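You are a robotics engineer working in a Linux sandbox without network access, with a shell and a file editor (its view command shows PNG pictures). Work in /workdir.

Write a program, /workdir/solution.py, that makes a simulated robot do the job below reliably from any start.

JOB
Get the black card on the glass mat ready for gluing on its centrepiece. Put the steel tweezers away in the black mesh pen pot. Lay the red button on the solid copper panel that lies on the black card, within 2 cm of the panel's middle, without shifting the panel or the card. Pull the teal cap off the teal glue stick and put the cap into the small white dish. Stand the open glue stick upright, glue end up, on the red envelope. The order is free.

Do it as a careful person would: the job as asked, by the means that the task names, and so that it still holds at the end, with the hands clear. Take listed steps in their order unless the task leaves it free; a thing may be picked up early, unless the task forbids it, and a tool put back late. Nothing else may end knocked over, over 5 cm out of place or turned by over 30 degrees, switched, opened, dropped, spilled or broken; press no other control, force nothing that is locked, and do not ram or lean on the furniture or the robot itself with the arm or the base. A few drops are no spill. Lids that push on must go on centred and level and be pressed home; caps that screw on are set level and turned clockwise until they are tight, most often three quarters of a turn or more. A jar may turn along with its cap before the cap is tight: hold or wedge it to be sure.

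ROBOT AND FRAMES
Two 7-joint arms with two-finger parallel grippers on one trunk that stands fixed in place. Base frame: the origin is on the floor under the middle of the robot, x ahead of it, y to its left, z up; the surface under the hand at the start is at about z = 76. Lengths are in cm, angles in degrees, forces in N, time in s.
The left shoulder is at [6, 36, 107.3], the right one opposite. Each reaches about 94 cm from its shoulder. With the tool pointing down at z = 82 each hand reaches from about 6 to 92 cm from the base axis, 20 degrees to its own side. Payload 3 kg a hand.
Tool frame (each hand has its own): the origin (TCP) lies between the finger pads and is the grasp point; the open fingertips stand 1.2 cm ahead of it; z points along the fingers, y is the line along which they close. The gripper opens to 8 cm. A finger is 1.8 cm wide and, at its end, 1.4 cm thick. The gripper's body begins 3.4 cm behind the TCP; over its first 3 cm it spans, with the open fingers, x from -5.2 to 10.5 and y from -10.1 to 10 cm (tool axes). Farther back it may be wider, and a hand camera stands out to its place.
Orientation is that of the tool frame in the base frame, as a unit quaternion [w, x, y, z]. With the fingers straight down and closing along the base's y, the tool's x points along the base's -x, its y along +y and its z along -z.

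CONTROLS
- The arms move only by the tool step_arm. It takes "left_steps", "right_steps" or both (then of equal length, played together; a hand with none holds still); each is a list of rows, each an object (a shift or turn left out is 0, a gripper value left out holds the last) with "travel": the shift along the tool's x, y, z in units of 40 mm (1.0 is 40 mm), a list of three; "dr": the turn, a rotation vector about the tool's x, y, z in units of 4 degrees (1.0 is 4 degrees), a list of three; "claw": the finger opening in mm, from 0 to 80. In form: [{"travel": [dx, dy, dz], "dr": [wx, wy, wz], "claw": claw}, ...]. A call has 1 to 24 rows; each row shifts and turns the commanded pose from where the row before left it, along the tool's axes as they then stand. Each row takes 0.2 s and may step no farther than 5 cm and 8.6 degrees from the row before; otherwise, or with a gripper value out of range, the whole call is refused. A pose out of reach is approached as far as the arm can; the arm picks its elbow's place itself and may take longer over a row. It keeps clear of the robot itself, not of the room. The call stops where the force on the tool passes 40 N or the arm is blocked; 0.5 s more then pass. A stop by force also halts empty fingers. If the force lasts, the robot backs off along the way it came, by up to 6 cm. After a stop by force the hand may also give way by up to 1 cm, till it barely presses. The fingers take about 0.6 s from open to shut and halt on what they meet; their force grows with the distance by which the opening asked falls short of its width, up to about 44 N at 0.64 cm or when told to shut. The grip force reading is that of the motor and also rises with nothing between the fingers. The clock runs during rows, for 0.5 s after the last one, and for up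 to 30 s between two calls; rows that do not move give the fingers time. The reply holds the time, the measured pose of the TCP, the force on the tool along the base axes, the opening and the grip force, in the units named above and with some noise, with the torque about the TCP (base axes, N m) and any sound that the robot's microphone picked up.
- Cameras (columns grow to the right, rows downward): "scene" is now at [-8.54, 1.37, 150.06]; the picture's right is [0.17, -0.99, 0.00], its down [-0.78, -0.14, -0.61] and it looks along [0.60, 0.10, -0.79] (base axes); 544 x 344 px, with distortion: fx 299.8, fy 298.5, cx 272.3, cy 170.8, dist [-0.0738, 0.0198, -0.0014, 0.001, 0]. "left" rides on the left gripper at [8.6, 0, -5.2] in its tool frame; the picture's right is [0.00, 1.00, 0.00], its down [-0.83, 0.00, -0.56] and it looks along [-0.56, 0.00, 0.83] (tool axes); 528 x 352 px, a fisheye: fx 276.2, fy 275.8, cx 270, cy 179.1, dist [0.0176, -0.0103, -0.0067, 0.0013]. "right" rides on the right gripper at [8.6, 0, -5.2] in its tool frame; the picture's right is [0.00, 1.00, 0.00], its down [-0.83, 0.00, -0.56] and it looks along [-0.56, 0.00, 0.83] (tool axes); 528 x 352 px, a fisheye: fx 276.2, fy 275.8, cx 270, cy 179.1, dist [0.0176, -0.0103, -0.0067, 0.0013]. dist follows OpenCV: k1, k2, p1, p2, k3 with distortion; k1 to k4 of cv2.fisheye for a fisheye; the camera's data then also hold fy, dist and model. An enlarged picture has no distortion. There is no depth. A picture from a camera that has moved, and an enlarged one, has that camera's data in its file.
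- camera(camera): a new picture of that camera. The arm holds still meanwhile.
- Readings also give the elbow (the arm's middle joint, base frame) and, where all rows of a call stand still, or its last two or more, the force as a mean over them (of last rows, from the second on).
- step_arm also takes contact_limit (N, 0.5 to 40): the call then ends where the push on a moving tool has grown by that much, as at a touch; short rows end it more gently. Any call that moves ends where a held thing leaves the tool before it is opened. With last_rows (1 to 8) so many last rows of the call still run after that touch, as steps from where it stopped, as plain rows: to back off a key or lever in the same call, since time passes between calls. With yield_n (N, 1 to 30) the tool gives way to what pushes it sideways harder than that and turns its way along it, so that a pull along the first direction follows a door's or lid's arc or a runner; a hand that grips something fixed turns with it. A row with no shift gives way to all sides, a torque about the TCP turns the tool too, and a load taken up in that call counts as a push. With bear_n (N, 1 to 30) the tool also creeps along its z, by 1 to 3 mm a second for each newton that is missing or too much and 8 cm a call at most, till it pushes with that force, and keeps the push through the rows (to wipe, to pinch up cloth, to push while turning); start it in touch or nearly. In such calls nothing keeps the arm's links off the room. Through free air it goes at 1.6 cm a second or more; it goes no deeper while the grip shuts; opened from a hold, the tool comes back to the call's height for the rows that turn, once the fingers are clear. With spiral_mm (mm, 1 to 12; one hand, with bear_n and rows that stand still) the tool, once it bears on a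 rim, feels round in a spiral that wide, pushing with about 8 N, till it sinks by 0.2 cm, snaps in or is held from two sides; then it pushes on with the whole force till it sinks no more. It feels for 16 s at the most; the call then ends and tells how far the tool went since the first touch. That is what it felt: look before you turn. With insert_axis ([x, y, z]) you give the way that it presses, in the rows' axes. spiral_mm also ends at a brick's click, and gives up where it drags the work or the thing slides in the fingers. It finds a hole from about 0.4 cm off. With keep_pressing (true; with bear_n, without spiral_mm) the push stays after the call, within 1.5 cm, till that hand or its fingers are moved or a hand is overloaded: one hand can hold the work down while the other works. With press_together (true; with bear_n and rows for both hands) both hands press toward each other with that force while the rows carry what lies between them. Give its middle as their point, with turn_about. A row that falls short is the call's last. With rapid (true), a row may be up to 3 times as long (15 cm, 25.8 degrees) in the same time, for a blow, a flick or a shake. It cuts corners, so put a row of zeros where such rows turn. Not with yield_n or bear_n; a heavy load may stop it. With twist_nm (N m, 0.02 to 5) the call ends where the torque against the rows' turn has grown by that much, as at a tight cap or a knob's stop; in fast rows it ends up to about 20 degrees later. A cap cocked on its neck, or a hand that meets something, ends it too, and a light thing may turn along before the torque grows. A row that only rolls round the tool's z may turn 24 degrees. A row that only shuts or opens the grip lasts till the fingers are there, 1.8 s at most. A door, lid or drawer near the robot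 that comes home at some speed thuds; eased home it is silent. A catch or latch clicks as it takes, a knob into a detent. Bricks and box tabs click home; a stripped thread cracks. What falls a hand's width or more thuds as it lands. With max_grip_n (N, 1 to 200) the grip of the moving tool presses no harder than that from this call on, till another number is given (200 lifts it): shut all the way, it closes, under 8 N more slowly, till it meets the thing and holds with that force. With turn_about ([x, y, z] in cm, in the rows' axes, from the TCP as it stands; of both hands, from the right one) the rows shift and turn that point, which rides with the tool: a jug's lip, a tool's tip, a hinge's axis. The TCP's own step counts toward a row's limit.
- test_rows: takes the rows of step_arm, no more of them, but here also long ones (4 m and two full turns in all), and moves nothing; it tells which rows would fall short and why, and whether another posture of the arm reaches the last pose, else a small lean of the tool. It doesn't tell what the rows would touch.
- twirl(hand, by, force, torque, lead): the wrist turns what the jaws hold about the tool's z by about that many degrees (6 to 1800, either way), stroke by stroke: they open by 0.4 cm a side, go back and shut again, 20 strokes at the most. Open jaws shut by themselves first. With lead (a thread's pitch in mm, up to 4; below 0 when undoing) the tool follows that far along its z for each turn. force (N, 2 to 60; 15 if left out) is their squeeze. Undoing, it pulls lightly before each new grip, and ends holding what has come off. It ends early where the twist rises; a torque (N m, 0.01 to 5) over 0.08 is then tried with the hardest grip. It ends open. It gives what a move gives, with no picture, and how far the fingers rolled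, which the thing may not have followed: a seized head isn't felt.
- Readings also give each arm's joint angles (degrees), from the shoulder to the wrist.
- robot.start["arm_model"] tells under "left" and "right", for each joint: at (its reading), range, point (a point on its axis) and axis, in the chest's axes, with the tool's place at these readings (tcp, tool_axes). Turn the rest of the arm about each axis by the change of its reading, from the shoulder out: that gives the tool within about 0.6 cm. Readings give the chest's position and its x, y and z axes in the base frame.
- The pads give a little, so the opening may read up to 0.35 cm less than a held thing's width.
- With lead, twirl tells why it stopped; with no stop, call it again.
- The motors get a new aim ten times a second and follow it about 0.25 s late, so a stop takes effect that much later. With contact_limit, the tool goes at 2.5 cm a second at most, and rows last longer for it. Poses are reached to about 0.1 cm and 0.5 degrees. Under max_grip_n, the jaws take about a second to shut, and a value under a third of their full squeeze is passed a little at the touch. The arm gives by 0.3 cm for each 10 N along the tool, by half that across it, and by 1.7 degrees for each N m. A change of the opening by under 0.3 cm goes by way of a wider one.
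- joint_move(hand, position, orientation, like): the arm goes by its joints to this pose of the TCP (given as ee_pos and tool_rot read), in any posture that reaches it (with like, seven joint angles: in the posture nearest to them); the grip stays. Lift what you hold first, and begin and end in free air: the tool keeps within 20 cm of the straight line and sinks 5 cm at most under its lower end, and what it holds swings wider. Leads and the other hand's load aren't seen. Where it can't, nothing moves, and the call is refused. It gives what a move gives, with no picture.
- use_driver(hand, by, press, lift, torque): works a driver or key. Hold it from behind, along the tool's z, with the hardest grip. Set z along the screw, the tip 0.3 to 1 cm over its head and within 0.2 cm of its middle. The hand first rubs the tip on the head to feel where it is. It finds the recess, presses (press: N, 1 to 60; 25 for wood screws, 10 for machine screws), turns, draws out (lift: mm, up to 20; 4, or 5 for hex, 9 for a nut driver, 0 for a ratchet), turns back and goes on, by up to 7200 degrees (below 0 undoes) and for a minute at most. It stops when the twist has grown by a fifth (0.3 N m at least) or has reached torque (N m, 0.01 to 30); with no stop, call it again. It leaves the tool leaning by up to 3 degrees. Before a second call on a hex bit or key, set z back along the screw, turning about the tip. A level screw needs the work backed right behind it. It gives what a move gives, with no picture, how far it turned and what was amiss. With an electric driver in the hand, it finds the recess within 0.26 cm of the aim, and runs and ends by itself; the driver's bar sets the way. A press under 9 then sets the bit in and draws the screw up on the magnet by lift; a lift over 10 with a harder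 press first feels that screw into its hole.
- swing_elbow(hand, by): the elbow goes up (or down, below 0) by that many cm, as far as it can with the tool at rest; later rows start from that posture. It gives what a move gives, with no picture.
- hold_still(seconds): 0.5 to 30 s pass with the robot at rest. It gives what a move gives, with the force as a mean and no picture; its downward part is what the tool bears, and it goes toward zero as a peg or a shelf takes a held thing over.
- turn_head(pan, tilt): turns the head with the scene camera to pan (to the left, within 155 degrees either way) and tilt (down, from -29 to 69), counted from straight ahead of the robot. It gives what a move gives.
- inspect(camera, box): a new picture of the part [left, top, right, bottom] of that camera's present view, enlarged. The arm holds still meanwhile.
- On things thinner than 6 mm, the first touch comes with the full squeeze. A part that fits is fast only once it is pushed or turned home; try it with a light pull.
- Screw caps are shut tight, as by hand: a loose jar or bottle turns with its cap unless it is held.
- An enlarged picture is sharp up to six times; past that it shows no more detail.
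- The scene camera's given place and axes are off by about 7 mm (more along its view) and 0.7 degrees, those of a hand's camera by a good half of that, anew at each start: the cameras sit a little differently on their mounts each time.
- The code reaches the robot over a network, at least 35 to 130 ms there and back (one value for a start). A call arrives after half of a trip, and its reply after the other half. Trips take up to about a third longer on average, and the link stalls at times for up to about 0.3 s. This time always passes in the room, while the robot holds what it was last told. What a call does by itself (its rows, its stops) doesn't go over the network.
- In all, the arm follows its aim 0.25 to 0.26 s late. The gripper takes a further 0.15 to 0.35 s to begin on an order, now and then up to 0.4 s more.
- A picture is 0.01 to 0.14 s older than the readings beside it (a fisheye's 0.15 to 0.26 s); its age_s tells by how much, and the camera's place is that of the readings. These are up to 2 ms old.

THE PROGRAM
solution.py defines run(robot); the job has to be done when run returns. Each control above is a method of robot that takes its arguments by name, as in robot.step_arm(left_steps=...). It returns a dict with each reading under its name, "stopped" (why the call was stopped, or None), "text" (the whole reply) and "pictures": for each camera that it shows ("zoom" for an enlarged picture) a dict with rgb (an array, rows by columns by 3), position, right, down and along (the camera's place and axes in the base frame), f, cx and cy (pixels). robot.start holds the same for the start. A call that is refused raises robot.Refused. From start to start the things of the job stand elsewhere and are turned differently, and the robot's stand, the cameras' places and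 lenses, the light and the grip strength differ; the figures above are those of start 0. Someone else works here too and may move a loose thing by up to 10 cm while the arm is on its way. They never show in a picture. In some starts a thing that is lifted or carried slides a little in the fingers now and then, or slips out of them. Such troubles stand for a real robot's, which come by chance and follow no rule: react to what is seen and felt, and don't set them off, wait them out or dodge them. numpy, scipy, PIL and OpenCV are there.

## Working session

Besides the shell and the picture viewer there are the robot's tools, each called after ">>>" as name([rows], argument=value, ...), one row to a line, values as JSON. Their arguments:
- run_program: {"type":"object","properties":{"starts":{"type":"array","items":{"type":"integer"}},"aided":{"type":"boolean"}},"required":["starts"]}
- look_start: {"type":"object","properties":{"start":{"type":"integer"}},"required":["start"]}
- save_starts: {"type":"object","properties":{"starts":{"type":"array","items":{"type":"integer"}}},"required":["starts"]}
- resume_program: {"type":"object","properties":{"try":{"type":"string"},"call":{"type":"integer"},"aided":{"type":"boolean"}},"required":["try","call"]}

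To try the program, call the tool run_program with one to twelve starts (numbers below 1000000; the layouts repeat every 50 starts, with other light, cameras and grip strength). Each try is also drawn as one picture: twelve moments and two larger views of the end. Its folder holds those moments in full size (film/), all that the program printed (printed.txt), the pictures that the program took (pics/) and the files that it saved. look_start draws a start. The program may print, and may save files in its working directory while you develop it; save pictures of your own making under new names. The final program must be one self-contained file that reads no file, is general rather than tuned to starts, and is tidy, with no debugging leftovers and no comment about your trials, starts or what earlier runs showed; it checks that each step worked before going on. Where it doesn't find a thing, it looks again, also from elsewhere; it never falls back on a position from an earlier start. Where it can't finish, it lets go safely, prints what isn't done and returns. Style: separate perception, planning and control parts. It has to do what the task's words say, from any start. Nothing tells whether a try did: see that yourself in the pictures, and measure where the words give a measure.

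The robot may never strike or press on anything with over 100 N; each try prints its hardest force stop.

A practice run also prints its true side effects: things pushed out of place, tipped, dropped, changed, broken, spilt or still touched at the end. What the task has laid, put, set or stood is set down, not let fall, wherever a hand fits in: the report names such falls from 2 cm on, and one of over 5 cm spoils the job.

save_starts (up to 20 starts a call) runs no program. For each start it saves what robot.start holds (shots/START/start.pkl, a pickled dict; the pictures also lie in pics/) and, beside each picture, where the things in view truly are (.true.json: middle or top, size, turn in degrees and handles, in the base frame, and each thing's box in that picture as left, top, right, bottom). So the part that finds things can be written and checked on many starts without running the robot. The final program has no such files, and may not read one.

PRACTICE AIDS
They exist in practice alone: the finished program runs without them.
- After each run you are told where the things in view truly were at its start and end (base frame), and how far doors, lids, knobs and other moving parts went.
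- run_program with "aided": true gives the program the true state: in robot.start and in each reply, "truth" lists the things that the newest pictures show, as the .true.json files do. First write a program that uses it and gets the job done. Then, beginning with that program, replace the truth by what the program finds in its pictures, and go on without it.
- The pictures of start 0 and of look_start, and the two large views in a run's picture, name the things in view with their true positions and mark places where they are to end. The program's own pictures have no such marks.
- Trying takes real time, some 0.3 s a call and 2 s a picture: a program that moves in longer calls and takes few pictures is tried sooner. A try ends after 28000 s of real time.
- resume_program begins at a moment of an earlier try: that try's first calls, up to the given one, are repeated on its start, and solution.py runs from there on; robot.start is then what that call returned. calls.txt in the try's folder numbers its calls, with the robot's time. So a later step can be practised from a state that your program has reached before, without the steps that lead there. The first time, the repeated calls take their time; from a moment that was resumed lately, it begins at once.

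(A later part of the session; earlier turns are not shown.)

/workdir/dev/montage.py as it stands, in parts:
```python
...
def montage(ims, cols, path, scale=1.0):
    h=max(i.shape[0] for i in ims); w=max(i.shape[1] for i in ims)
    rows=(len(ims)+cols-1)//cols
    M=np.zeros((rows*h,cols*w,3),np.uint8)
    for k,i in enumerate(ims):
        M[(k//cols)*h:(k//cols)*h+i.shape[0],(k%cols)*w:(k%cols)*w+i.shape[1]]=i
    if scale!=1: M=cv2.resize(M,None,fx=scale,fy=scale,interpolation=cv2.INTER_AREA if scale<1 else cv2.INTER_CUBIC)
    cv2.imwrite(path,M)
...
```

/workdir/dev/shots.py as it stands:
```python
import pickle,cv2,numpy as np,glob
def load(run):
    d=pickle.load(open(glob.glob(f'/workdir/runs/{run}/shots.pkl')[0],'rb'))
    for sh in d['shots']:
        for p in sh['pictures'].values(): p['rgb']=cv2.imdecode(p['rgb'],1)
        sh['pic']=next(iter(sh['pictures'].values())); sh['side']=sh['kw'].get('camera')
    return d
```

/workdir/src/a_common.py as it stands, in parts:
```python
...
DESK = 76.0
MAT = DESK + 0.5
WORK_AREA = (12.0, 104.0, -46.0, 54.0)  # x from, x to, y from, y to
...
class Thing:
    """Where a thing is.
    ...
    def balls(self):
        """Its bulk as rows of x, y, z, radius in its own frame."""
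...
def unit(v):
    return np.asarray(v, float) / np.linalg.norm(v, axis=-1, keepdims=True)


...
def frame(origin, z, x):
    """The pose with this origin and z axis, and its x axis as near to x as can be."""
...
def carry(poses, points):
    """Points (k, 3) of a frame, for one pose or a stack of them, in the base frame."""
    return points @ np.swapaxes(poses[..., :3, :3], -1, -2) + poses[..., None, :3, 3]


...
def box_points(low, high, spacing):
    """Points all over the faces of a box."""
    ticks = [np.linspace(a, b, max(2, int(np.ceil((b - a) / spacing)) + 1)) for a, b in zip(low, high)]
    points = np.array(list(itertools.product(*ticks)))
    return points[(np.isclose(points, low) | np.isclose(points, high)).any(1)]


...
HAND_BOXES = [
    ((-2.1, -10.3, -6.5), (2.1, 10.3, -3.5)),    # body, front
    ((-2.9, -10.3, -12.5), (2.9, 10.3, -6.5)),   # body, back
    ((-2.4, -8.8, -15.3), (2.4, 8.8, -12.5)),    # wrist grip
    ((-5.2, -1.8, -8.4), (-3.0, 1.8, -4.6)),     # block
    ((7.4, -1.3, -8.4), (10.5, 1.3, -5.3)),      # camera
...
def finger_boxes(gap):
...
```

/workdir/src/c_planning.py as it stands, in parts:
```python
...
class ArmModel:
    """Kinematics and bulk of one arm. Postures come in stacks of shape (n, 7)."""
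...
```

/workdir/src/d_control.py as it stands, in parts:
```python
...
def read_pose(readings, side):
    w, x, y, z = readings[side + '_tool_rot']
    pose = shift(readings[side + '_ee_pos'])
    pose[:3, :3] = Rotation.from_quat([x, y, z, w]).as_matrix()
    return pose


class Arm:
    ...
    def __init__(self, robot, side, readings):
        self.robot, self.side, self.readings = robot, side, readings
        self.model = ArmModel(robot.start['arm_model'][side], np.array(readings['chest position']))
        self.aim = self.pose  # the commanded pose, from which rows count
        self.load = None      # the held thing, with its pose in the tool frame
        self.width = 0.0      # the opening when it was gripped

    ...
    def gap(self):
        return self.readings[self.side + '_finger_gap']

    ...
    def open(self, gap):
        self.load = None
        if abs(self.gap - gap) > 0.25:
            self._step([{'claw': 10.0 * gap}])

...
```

```bash
cd /workdir && cat > src/b1_views.py <<'EOF'
# ======================================================================================
# Perception
# ======================================================================================

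# ---- Pictures -------------------------------------------------------------------------

WOOD = np.array([0.42, 0.345, 0.235])  # the desk's colour, to which every picture is balanced


def ramp(values, zero, one):
    return np.clip((values - zero) / (one - zero), 0, 1)


def ball_points(balls):
    """Points around balls given as rows of x, y, z, radius; one group for each ball."""
    directions = unit([d for d in itertools.product((-1, 0, 1), repeat=3) if any(d)])
    return balls[:, None, :3] + balls[:, None, 3:] * directions


class View:
    """One picture of a hand's fisheye camera."""

    IMAGE_CIRCLE = 1.03  # in focal lengths

    def __init__(self, picture, mount):
        """mount: the camera's true pose in the frame of its given pose; it may be refined later."""
        self.rgb = cv2.GaussianBlur(picture['rgb'].astype(np.float32), (0, 0), 0.6)
        self.given = frame(picture['position'], picture['along'], np.asarray(picture['right']))
        self.mount = mount
        self.focal = np.array([picture['f'], picture['fy']])
        self.centre = np.array([picture['cx'], picture['cy']])
        self.dist = np.asarray(picture['dist'])
        rows, columns = np.indices(self.rgb.shape[:2])
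        self.open = (np.hypot(columns - self.centre[0], rows - self.centre[1]) < self.IMAGE_CIRCLE * self.focal[0]).astype(np.float32)
        self.maps = {}

    @property
    def pose(self):
        return self.given @ self.mount

    @property
    def eye(self):
        return self.pose[:3, 3]

    def _bend(self, angles):
        return angles * np.polyval(np.r_[self.dist[::-1], 1], angles ** 2)

    def project(self, points):
        pose = self.pose
        local = (points - pose[:3, 3]) @ pose[:3, :3]
        off_axis = np.hypot(local[..., 0], local[..., 1]) + 1e-9
        angles = np.minimum(np.arctan2(off_axis, local[..., 2]), 1.35)
        return self.centre + self.focal * local[..., :2] * (self._bend(angles) / off_axis)[..., None]

    def bearings(self, pixels):
        """Directions of pixels in the camera's own frame."""
        flat = (pixels - self.centre) / self.focal
        bent = np.linalg.norm(flat, axis=-1, keepdims=True) + 1e-9
        table = np.linspace(0, 1.35, 400)
        angles = np.interp(bent, self._bend(table), table)
        return np.concatenate([flat / bent * np.sin(angles), np.cos(angles)], -1)

    def on_level(self, pixels, level):
        return hit_level(self.pose, self.bearings(pixels), level)

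    def pixel_size(self, points):
        return np.linalg.norm(points - self.eye, axis=-1) / self.focal[0]

    @staticmethod
    def sample(image, pixels):
        grid = pixels.reshape(-1, pixels.shape[-2], 2).astype(np.float32)
        values = cv2.remap(image, grid, None, cv2.INTER_LINEAR, borderMode=cv2.BORDER_CONSTANT)
        return values.reshape(pixels.shape[:-1] + image.shape[2:])

    def silhouette(self, bodies):
        """The mask of convex bodies, each given by points on it."""
        mask = np.zeros(self.open.shape, np.uint8)
        for points in bodies:
            ahead = points[(points - self.eye) @ self.pose[:3, 2] > 0.5]
            if len(ahead) > 2:
                cv2.fillConvexPoly(mask, cv2.convexHull(self.project(ahead).round().astype(np.int32)), 1)
        return mask

    def hide(self, bodies):
        self.open[cv2.dilate(self.silhouette(bodies), np.ones((5, 5))) > 0] = 0


def hit_level(pose, bearings, level):
    """Where rays of a camera meet a level plane; rays that do not point down end far away."""
    rays = bearings @ pose[:3, :3].T
    return pose[:3, 3] + rays * ((level - pose[2, 3]) / np.minimum(rays[..., 2], -0.01))[..., None]


def in_work_area(points):
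    x0, x1, y0, y1 = WORK_AREA
    return (points[..., 0] > x0) & (points[..., 0] < x1) & (points[..., 1] > y0) & (points[..., 1] < y1)


def desk_grid(spacing, level):
    x0, x1, y0, y1 = WORK_AREA
    return np.stack(np.broadcast_arrays(np.arange(x0, x1, spacing), np.arange(y0, y1, spacing)[:, None], level), -1)


# ---- Calibration ----------------------------------------------------------------------

def matches(a, b, grid, reach):
    """Marks on the desk that two views both show, from their maps: the two places of each on the map."""
    half, spacing = 9, grid[0, 1, 0] - grid[0, 0, 0]
    both = cv2.erode(a['valid'] & b['valid'], np.ones((2 * half + 1,) * 2), borderValue=0)
    both[:half + reach], both[-half - reach:], both[:, :half + reach], both[:, -half - reach:] = 0, 0, 0, 0
    pairs = []
    for part in (a['wood'], 1 - a['wood']):
        corners = cv2.goodFeaturesToTrack(a['detail'], 90, 0.002, 12, mask=both & part, blockSize=9)
        for column, row in ([] if corners is None else corners[:, 0].astype(int)):
            patch = a['detail'][row - half:row + half + 1, column - half:column + half + 1]
            window = b['detail'][row - half - reach:row + half + reach + 1, column - half - reach:column + half + reach + 1]
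            likeness = cv2.matchTemplate(window, patch, cv2.TM_CCOEFF_NORMED)
            _, best, _, (u, v) = cv2.minMaxLoc(likeness)
            rivals = cv2.circle(likeness.copy(), (u, v), 3, -1, -1)
            if best > 0.6 and rivals.max() < best - 0.08 and 0 < u < 2 * reach and 0 < v < 2 * reach:
                peak = [(low - high) / (2 * (low + high - 2 * best))
                        for low, high in (likeness[v, [u - 1, u + 1]], likeness[[v - 1, v + 1], u])]
                offset = spacing * np.array([u - reach + peak[0], v - reach + peak[1], 0])
                pairs.append((grid[row, column], grid[row, column] + offset, DESK if a['wood'][row, column] else MAT))
    return pairs


def desk_map(view, grid):
    """The view as seen from straight above, reduced to its fine detail."""
    pixels = view.project(grid)
    rgb = view.sample(view.rgb, pixels)
    grey = np.log(rgb.mean(2) + 15)
    smooth = cv2.blur(rgb, (9, 9))
    distance = np.linalg.norm(grid - view.eye, axis=-1)
    return {'detail': cv2.GaussianBlur(grey, (0, 0), 0.9) - cv2.GaussianBlur(grey, (0, 0), 4),
            'valid': ((view.sample(view.open, pixels) > 0.99) & (distance < 1.8 * (view.eye[2] - DESK))).astype(np.uint8),
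            'wood': (smooth[..., 0] > 1.25 * smooth[..., 2]).astype(np.uint8)}


def as_pose(numbers):
    """Three shifts and three turns (degrees) as a pose; stacks give stacks."""
    numbers = np.asarray(numbers)
    poses = np.broadcast_to(np.eye(4), numbers.shape[:-1] + (4, 4)).copy()
    poses[..., :3, :3] = Rotation.from_rotvec(numbers[..., 3:], degrees=True).as_matrix()
    poses[..., :3, 3] = numbers[..., :3]
    return poses


def calibrate(views, mounts):
    """Refines the cameras' mounts, in place, so that the views agree on the marks of desk and mat."""
    grid = desk_grid(0.14, (DESK + MAT) / 2)
    owner = {view: [mount is view.mount for mount in mounts].index(True) for view in views}
    numbers = np.zeros(6 * len(mounts))
    for reach in (14, 5):
        maps = {view: desk_map(view, grid) for view in views}
        sightings = []
        for a, b in itertools.combinations(views, 2):
            pairs = matches(maps[a], maps[b], grid, reach)
            if len(pairs) > 3:
                in_a, in_b, levels = (np.array(column) for column in zip(*pairs))
                sightings.append((a, a.bearings(a.project(in_a)), b, b.bearings(b.project(in_b)), levels))

        def misfits(numbers):
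            poses = as_pose(numbers.reshape(-1, 6))
            gaps = [hit_level(a.given @ poses[owner[a]], in_a, levels) - hit_level(b.given @ poses[owner[b]], in_b, levels)
                    for a, in_a, b, in_b, levels in sightings]
            return np.concatenate([gap[:, :2].ravel() for gap in gaps] + [0.1 * numbers])

        for scale in (0.4, 0.08):
            numbers = least_squares(misfits, numbers, loss='cauchy', f_scale=scale).x
        for mount, pose in zip(mounts, as_pose(numbers.reshape(-1, 6))):
            mount[:] = pose
    return numbers, misfits(numbers), sightings


EOF
cat > dev/pv.py <<'EOF'
# offline harness for perception
import sys,glob,time,pickle
sys.path.insert(0,'/workdir/dev')
from shots import load; from montage import montage
import os
for f in ['src/a_common.py']+sorted(glob.glob('/workdir/src/b*.py'))+['src/c_planning.py','src/c2_grips.py','src/d_control.py']:
    exec(compile(open(os.path.join('/workdir',f)).read(),f,'exec'),globals())
exec(open('/workdir/dev/truth_eyes.py').read().split('class Eyes')[0])
def runs(pat='0*'):
    return [os.path.basename(os.path.dirname(p)) for p in sorted(glob.glob(f'/workdir/runs/{pat}/shots.pkl')) if int(os.path.basename(os.path.dirname(p))[:3])>=9]
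class StubArm:
    def __init__(s,side,d): s.side=side; s.model=ArmModel(d['arm_model'][side],np.array(d['shots'][0]['state']['chest position']))
    def at(s,sh):
        st=sh['state']; s.pose=read_pose(st,s.side); s.gap=st[s.side+'_finger_gap']; s.posture=np.array(st[s.side+'_joint angles'],float)
        l=sh['loads'].get(s.side); s.load=Thing(l[0],l[1].copy(),l[2]) if l else None
def rgb8(v): return np.clip(v.rgb,0,255).astype(np.uint8)[...,::-1].copy()
EOF
cat > dev/t6.py <<'EOF'
from pv import *
for r in runs():
    d=load(r); M={'left':np.eye(4),'right':np.eye(4)}; V=[]
    for sh in d['shots']:
        if sh['stack'][-3]!='survey': break
        v=View(sh['pic'],M[sh['side']]); st=sh['state']; T=read_pose(st,sh['side'])
        v.hide([carry(T,box_points(*b,9)) for b in finger_boxes(st[sh['side']+'_finger_gap'])+HAND_BOXES[:1]]); V.append(v)
    t0=time.time(); x,res,S=calibrate(V,list(M.values()))
    print(r,len(V),x,len(res)//2,'med',np.median(abs(res)).round(3),'in',(abs(res)<0.15).mean().round(2),'wood',sum((s[4]==DESK).sum() for s in S),round(time.time()-t0,1))
    # triangulated heights
    H={DESK:[],MAT:[]}
    for a,ia,b,ib,lv in S:
        g0=(hit_level(a.pose,ia,76)-hit_level(b.pose,ib,76))[:,:2]; g1=(hit_level(a.pose,ia,77)-hit_level(b.pose,ib,77))[:,:2]-g0
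        z=76-(g0*g1).sum(1)/(g1*g1).sum(1)
        for L in H: H[L]+=list(z[lv==L])
    print('     heights',[np.percentile(h,[25,50,75]) for h in H.values()])
g=desk_grid(0.14,76.25); ims=[]
for v in V:
    m=desk_map(v,g); ims.append(np.clip(np.dstack([128+m['detail']*600]*3)*np.dstack([m['valid']*0.5+0.5,m['valid']*0.5+0.5,m['wood']*0.2+0.8]),0,255).astype(np.uint8))
montage(ims[:3]+[(rgb8(v)*(0.4+0.6*v.open[...,None])).astype(np.uint8) for v in V[:3]],3,'view/a.png',0.75)
EOF
cd dev && OMP_NUM_THREADS=1 python3 -c "
import os; os.chdir('/workdir'); import sys; sys.path.insert(0,'dev'); exec(open('dev/t6.py').read())"
```

```text
009_start0 5 [-0.12  0.17  0.05 -0.21  0.2  -0.01  0.02 -0.89 -0.07 -0.24  0.09  0.24] 193 med 0.053 in 0.79 wood 82 2.6
     heights [array([76.02, 76.19, 76.48]), array([76.39, 76.48, 76.54])]
009_start1 5 [-0.18  0.26 -0.01 -0.06 -0.57 -0.09 -0.59 -0.06 -0.88  0.13  0.04  0.42] 129 med 0.067 in 0.7 wood 62 2.5
     heights [array([75.95, 76.04, 76.44]), array([76.29, 76.44, 76.53])]
009_start2 5 [ 0.28 -0.18  0.65 -0.1  -0.12 -0.07 -0.14 -0.3   0.16 -0.17  0.24  0.1 ] 255 med 0.052 in 0.77 wood 65 2.6
     heights [array([76.07, 76.48, 76.68]), array([76.38, 76.48, 76.57])]
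009_start3 5 [ 0.3  -0.21 -0.23 -0.36 -0.19  0.21 -0.49 -0.2  -0.15 -0.58 -0.4   0.17] 180 med 0.045 in 0.78 wood 52 2.5
     heights [array([76.04, 76.38, 76.67]), array([76.37, 76.48, 76.55])]
010_start10 6 [ 0.01  0.04  0.36 -0.58  0.04 -0.04  0.15 -0.11  0.07 -0.08 -0.13 -0.59] 199 med 0.044 in 0.82 wood 134 2.5
     heights [array([75.98, 76.02, 76.07]), array([76.23, 76.33, 76.48])]
010_start12 6 [ 0.17  0.09 -0.21 -0.16  0.41 -0.38 -0.22 -0.12 -0.68  0.05  0.27  0.22] 498 med 0.07 in 0.74 wood 126 3.2
     heights [array([76.15, 76.23, 76.64]), array([76.35, 76.44, 76.55])]
010_start14 6 [ 0.13  0.1   0.96 -0.51  0.41 -0.01  0.17 -0.09 -0.06 -0.36  0.25 -0.45] 175 med 0.069 in 0.74 wood 101 3.2
     heights [array([75.97, 76.03, 76.12]), array([76.3 , 76.37, 76.52])]
010_start18 6 [ 0.35 -0.05 -0.94 -0.29 -0.15  0.02 -0.2  -0.07  0.17 -0.23  0.16 -0.14] 484 med 0.06 in 0.76 wood 105 3.5
     heights [array([76.16, 76.33, 76.72]), array([76.39, 76.47, 76.57])]
010_start21 6 [ 0.25  0.2  -0.64  0.45  0.14  0.44 -0.02 -0.08 -0.14 -0.4   0.67 -0.33] 445 med 0.09 in 0.72 wood 95 2.8
     heights [array([76.09, 76.26, 76.68]), array([76.36, 76.44, 76.57])]
010_start24 6 [ 0.03 -0.19 -0.06 -0.34  0.46  0.12 -0.12 -0.04  0.4  -0.2   0.2  -0.06] 417 med 0.076 in 0.74 wood 84 2.8
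     heights [array([76.21, 76.29, 76.66]), array([76.39, 76.47, 76.58])]
010_start28 6 [-0.19  0.5  -0.51 -0.17 -0.1  -0.12  0.18 -0.26 -0.07 -0.15  0.35  0.04] 440 med 0.067 in 0.76 wood 126 2.9
     heights [array([76.1 , 76.22, 76.6 ]), array([76.34, 76.43, 76.52])]
010_start4 6 [ 0.11  0.46 -0.71 -0.39 -0.19  0.15  0.28 -0.11 -0.43 -0.51 -0.11  0.19] 403 med 0.064 in 0.74 wood 142 2.8
     heights [array([76.04, 76.13, 76.54]), array([76.31, 76.39, 76.52])]
```

View /workdir/view/a.png

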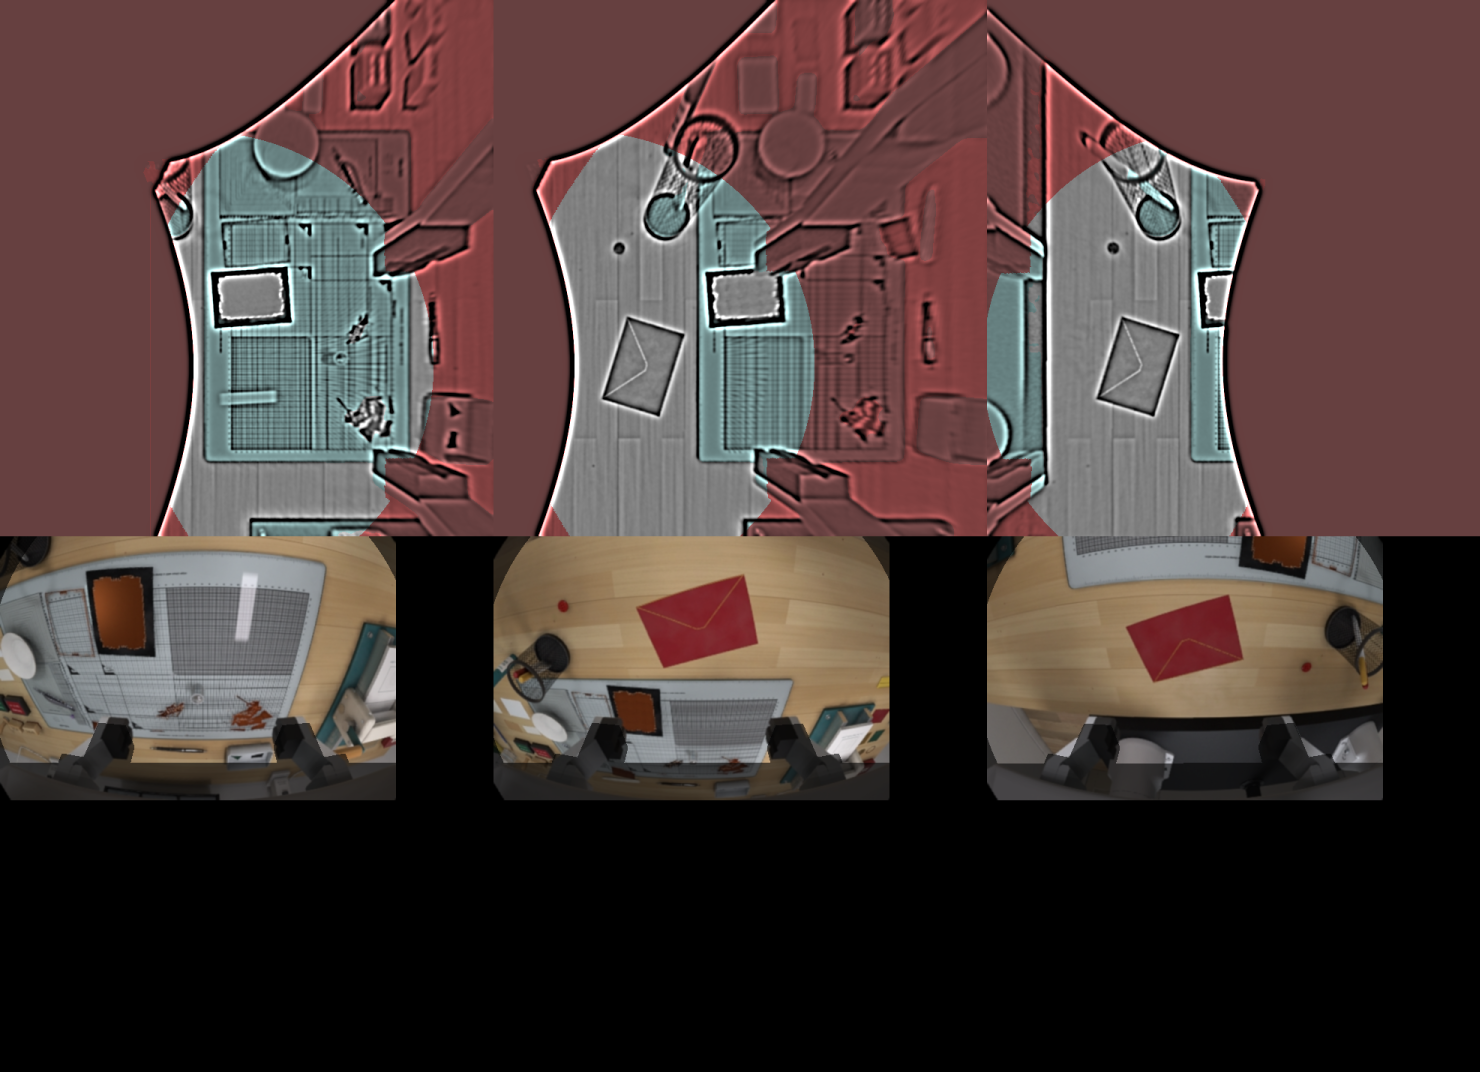

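```bash
cd /workdir && cat > dev/t7.py <<'EOF'
from pv import *
from collections import defaultdict
C=defaultdict(list); W=[]
def disc(c,r,z): return np.array([[c[0]+q*r*np.cos(a),c[1]+q*r*np.sin(a),z] for q in (0.3,0.6,1) for a in np.arange(8)*np.pi/4])
for r in runs():
    d=load(r); M={'left':np.eye(4),'right':np.eye(4)}; V=[]
    for sh in d['shots']:
        v=View(sh['pic'],M[sh['side']]); st=sh['state']; T=read_pose(st,sh['side'])
        v.hide([carry(T,box_points(*b,9)) for b in finger_boxes(st[sh['side']+'_finger_gap'])]); V.append(v)
    n=sum(1 for _ in itertools.takewhile(lambda sh: sh['stack'][-3]=='survey',d['shots']))
    calibrate(V[:n],list(M.values()))
    ws=defaultdict(list)
    for v,sh in zip(V,d['shots']):
        g=desk_grid(1.0,76); g=g[(g[...,0]>24)&(g[...,0]<44)&(g[...,1]>-30)&(g[...,1]<40)]; px=v.project(g); ok=v.sample(v.open,px)>.99
        if ok.sum()>300: ws[sh['side']].append(np.median(v.sample(v.rgb,px)[ok],0))
    for side in ws:
        w=np.array(ws[side]); ch=w/w.sum(1,keepdims=True); print(r,side,np.median(ch,0)*100,ch.std(0)*100,'lum',np.percentile(w.mean(1),[0,50,100]).round())
    for v,sh in zip(V,d['shots']):
        if sh['loads'] or 'meet' in sh['stack']: continue
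        w=np.median(ws[sh['side']],0); gain=WOOD/(w/w.sum()); T=sh['truth']
        ref=np.percentile(v.rgb[v.open>0].mean(1),70)
        def add(k,P):
            px=v.project(P); ok=v.sample(v.open,px)>.99
            if ok.all() and np.linalg.norm(P[0]-v.eye)<45: C[k].append(np.median(v.sample(v.rgb,px),0)*gain/ref)
        for k,nm,rad,dz in (('button','button',0.7,0),('env','red envelope',4,0),('copper','copper spacer panel',3.2,0),('dish','small dish',4.5,0),('cap','glue stick cap',0.5,0),('potbase','pen pot',3.2,-0.2),('tw','steel craft tweezers',0.3,-0.1),('ycap','yellow gel pen cap',0.1,0),('rcap','red gel pen cap',0.1,0),('barrel','red gel pen',0.1,0)):
            if nm in T:
                t=T[nm]; z=t['centre'][2] if k in ('cap','ycap','rcap','barrel') else t['foot_top_z'][0]+0.3 if k=='potbase' else t['foot_top_z'][1]+dz
                if k=='tw' and t['tilt']>5: continue
                add(k,disc(t['centre'],rad,z))
        if 'copper spacer panel' in T:
            c=np.array(T['copper spacer panel']['centre']); add('card',c+np.array([[u,s*4.6,0] for u in range(-4,5) for s in (-1,1)])); add('mat',disc(c+[5,18,0],5,76.5)); add('matR',disc(c+[16,-17,0],3,76.5)); add('wood',disc(c+[-25,0,0],5,76))
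for k,c in C.items():
    c=np.array(c); R,G,B=c.T; mx=c.max(1); sat=(mx-c.min(1))/mx; hue=np.degrees(np.arctan2(np.sqrt(3)*(G-B),2*R-G-B)); P=[2,15,50,85,98]
    print(f'{k:8}',len(c),'hue',np.percentile(hue if k not in('cap','mat','matR') else hue%360,P).round(),'sat',np.percentile(sat,P),'lum',np.percentile(c.mean(1),P))
EOF
cat > dev/py <<'EOF'
#!/bin/bash
cd /workdir; OMP_NUM_THREADS=1 PYTHONPATH=dev exec python3 "$@"
EOF
chmod +x dev/py; dev/py dev/t7.py | cut -c1-150
```

```text
Traceback (most recent call last):
  File "/workdir/dev/t7.py", line 1, in <module>
    from pv import *
  File "/workdir/dev/pv.py", line 4, in <module>
    from shots import load; from montage import montage
    ^^^^^^^^^^^^^^^^^^^^^^
  File "/workdir/dev/shots.py", line 1, in <module>
    import pickle,cv2,numpy as np,glob
ModuleNotFoundError: No module named 'cv2'
```

```bash
cd /workdir && ls -la . src dev && cat dev/py && cat build.sh && wc -l src/*.py dev/*.py
```

```text
.:
total 100
drwxr-xr-x 10 agent agent  4096 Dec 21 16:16 .
drwxr-xr-x 22 root  root   4096 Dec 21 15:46 ..
drwxr-xr-x  2 agent agent  4096 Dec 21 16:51 __pycache__
-rwxr-xr-x  1 agent agent   510 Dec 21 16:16 build.sh
drwxr-xr-x  2 agent agent  4096 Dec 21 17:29 dev
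drwxr-xr-x  2 agent agent  4096 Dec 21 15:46 pics
drwxr-xr-x 20 agent agent  4096 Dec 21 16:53 runs
drwxr-xr-x 32 agent agent  4096 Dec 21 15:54 shots
-rw-r--r--  1 agent agent 57153 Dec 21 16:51 solution.py
drwxr-xr-x  2 agent agent  4096 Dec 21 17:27 src
drwxr-xr-x  3 agent agent  4096 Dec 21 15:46 start0
drwxr-xr-x  2 agent agent  4096 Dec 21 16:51 view

dev:
total 108
drwxr-xr-x  2 agent agent 4096 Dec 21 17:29 .
drwxr-xr-x 10 agent agent 4096 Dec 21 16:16 ..
-rw-r--r--  1 agent agent 2987 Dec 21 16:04 base.py
-rw-r--r--  1 agent agent  922 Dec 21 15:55 e1.py
-rw-r--r--  1 agent agent 1003 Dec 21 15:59 e2.py
-rw-r--r--  1 agent agent 1899 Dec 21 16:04 e3.py
-rw-r--r--  1 agent agent 4151 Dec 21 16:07 e4.py
-rw-r--r--  1 agent agent 3771 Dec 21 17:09 fake.py
-rw-r--r--  1 agent agent  307 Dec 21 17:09 fk.sh
-rw-r--r--  1 agent agent 1019 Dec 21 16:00 grid.py
-rw-r--r--  1 agent agent 2574 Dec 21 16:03 kin0.py
-rw-r--r--  1 agent agent 1422 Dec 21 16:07 kin0b.py
-rw-r--r--  1 agent agent  620 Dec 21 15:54 montage.py
-rw-r--r--  1 agent agent 1081 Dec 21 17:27 pv.py
-rwxr-xr-x  1 agent agent   76 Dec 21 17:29 py
-rw-r--r--  1 agent agent  331 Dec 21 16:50 shots.py
-rw-r--r--  1 agent agent 3305 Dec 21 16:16 spy.py
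-rw-r--r--  1 agent agent 1569 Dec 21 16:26 t1.py
-rw-r--r--  1 agent agent  228 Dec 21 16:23 t2.py
-rw-r--r--  1 agent agent  638 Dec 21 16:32 t3.py
-rw-r--r--  1 agent agent  277 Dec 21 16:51 t4.py
-rw-r--r--  1 agent agent  923 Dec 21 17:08 t5.py
-rw-r--r--  1 agent agent 1290 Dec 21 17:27 t6.py
-rw-r--r--  1 agent agent 2742 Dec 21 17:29 t7.py
-rw-r--r--  1 agent agent  905 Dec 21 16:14 t_plan.py
-rw-r--r--  1 agent agent 2030 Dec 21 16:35 truth_eyes.py

src:
total 88
drwxr-xr-x  2 agent agent  4096 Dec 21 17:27 .
drwxr-xr-x 10 agent agent  4096 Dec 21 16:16 ..
-rw-r--r--  1 agent agent  5983 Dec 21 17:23 a_common.py
-rw-r--r--  1 agent agent  8201 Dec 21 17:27 b1_views.py
-rw-r--r--  1 agent agent  9589 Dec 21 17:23 c2_grips.py
-rw-r--r--  1 agent agent 16822 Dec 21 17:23 c_planning.py
-rw-r--r--  1 agent agent  5042 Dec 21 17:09 d_control.py
-rw-r--r--  1 agent agent 17112 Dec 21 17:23 e_job.py
#!/bin/bash
cd /workdir; OMP_NUM_THREADS=1 PYTHONPATH=dev exec python3 "$@"
#!/bin/bash
# build.sh truth|dev|final
cd /workdir
case $1 in
 truth) cat src/a_common.py dev/truth_eyes.py src/c_planning.py src/c2_grips.py src/d_control.py src/e_job.py $2 dev/spy.py > solution.py;;
 dev) cat src/a_common.py src/b*.py src/c_planning.py src/c2_grips.py src/d_control.py src/e_job.py $2 dev/spy.py > solution.py;;
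 final) cat src/a_common.py src/b*.py src/c_planning.py src/c2_grips.py src/d_control.py src/e_job.py > solution.py;;
esac
python3 -m py_compile solution.py && wc -l solution.py
  176 src/a_common.py
  175 src/b1_views.py
  189 src/c2_grips.py
  303 src/c_planning.py
  120 src/d_control.py
  358 src/e_job.py
   55 dev/base.py
   13 dev/e1.py
   20 dev/e2.py
   28 dev/e3.py
   54 dev/e4.py
   73 dev/fake.py
   17 dev/grid.py
   40 dev/kin0.py
   26 dev/kin0b.py
   12 dev/montage.py
   16 dev/pv.py
    7 dev/shots.py
   48 dev/spy.py
   26 dev/t1.py
    6 dev/t2.py
   11 dev/t3.py
    6 dev/t4.py
   11 dev/t5.py
   20 dev/t6.py
   34 dev/t7.py
   14 dev/t_plan.py
   37 dev/truth_eyes.py
 1895 total
```

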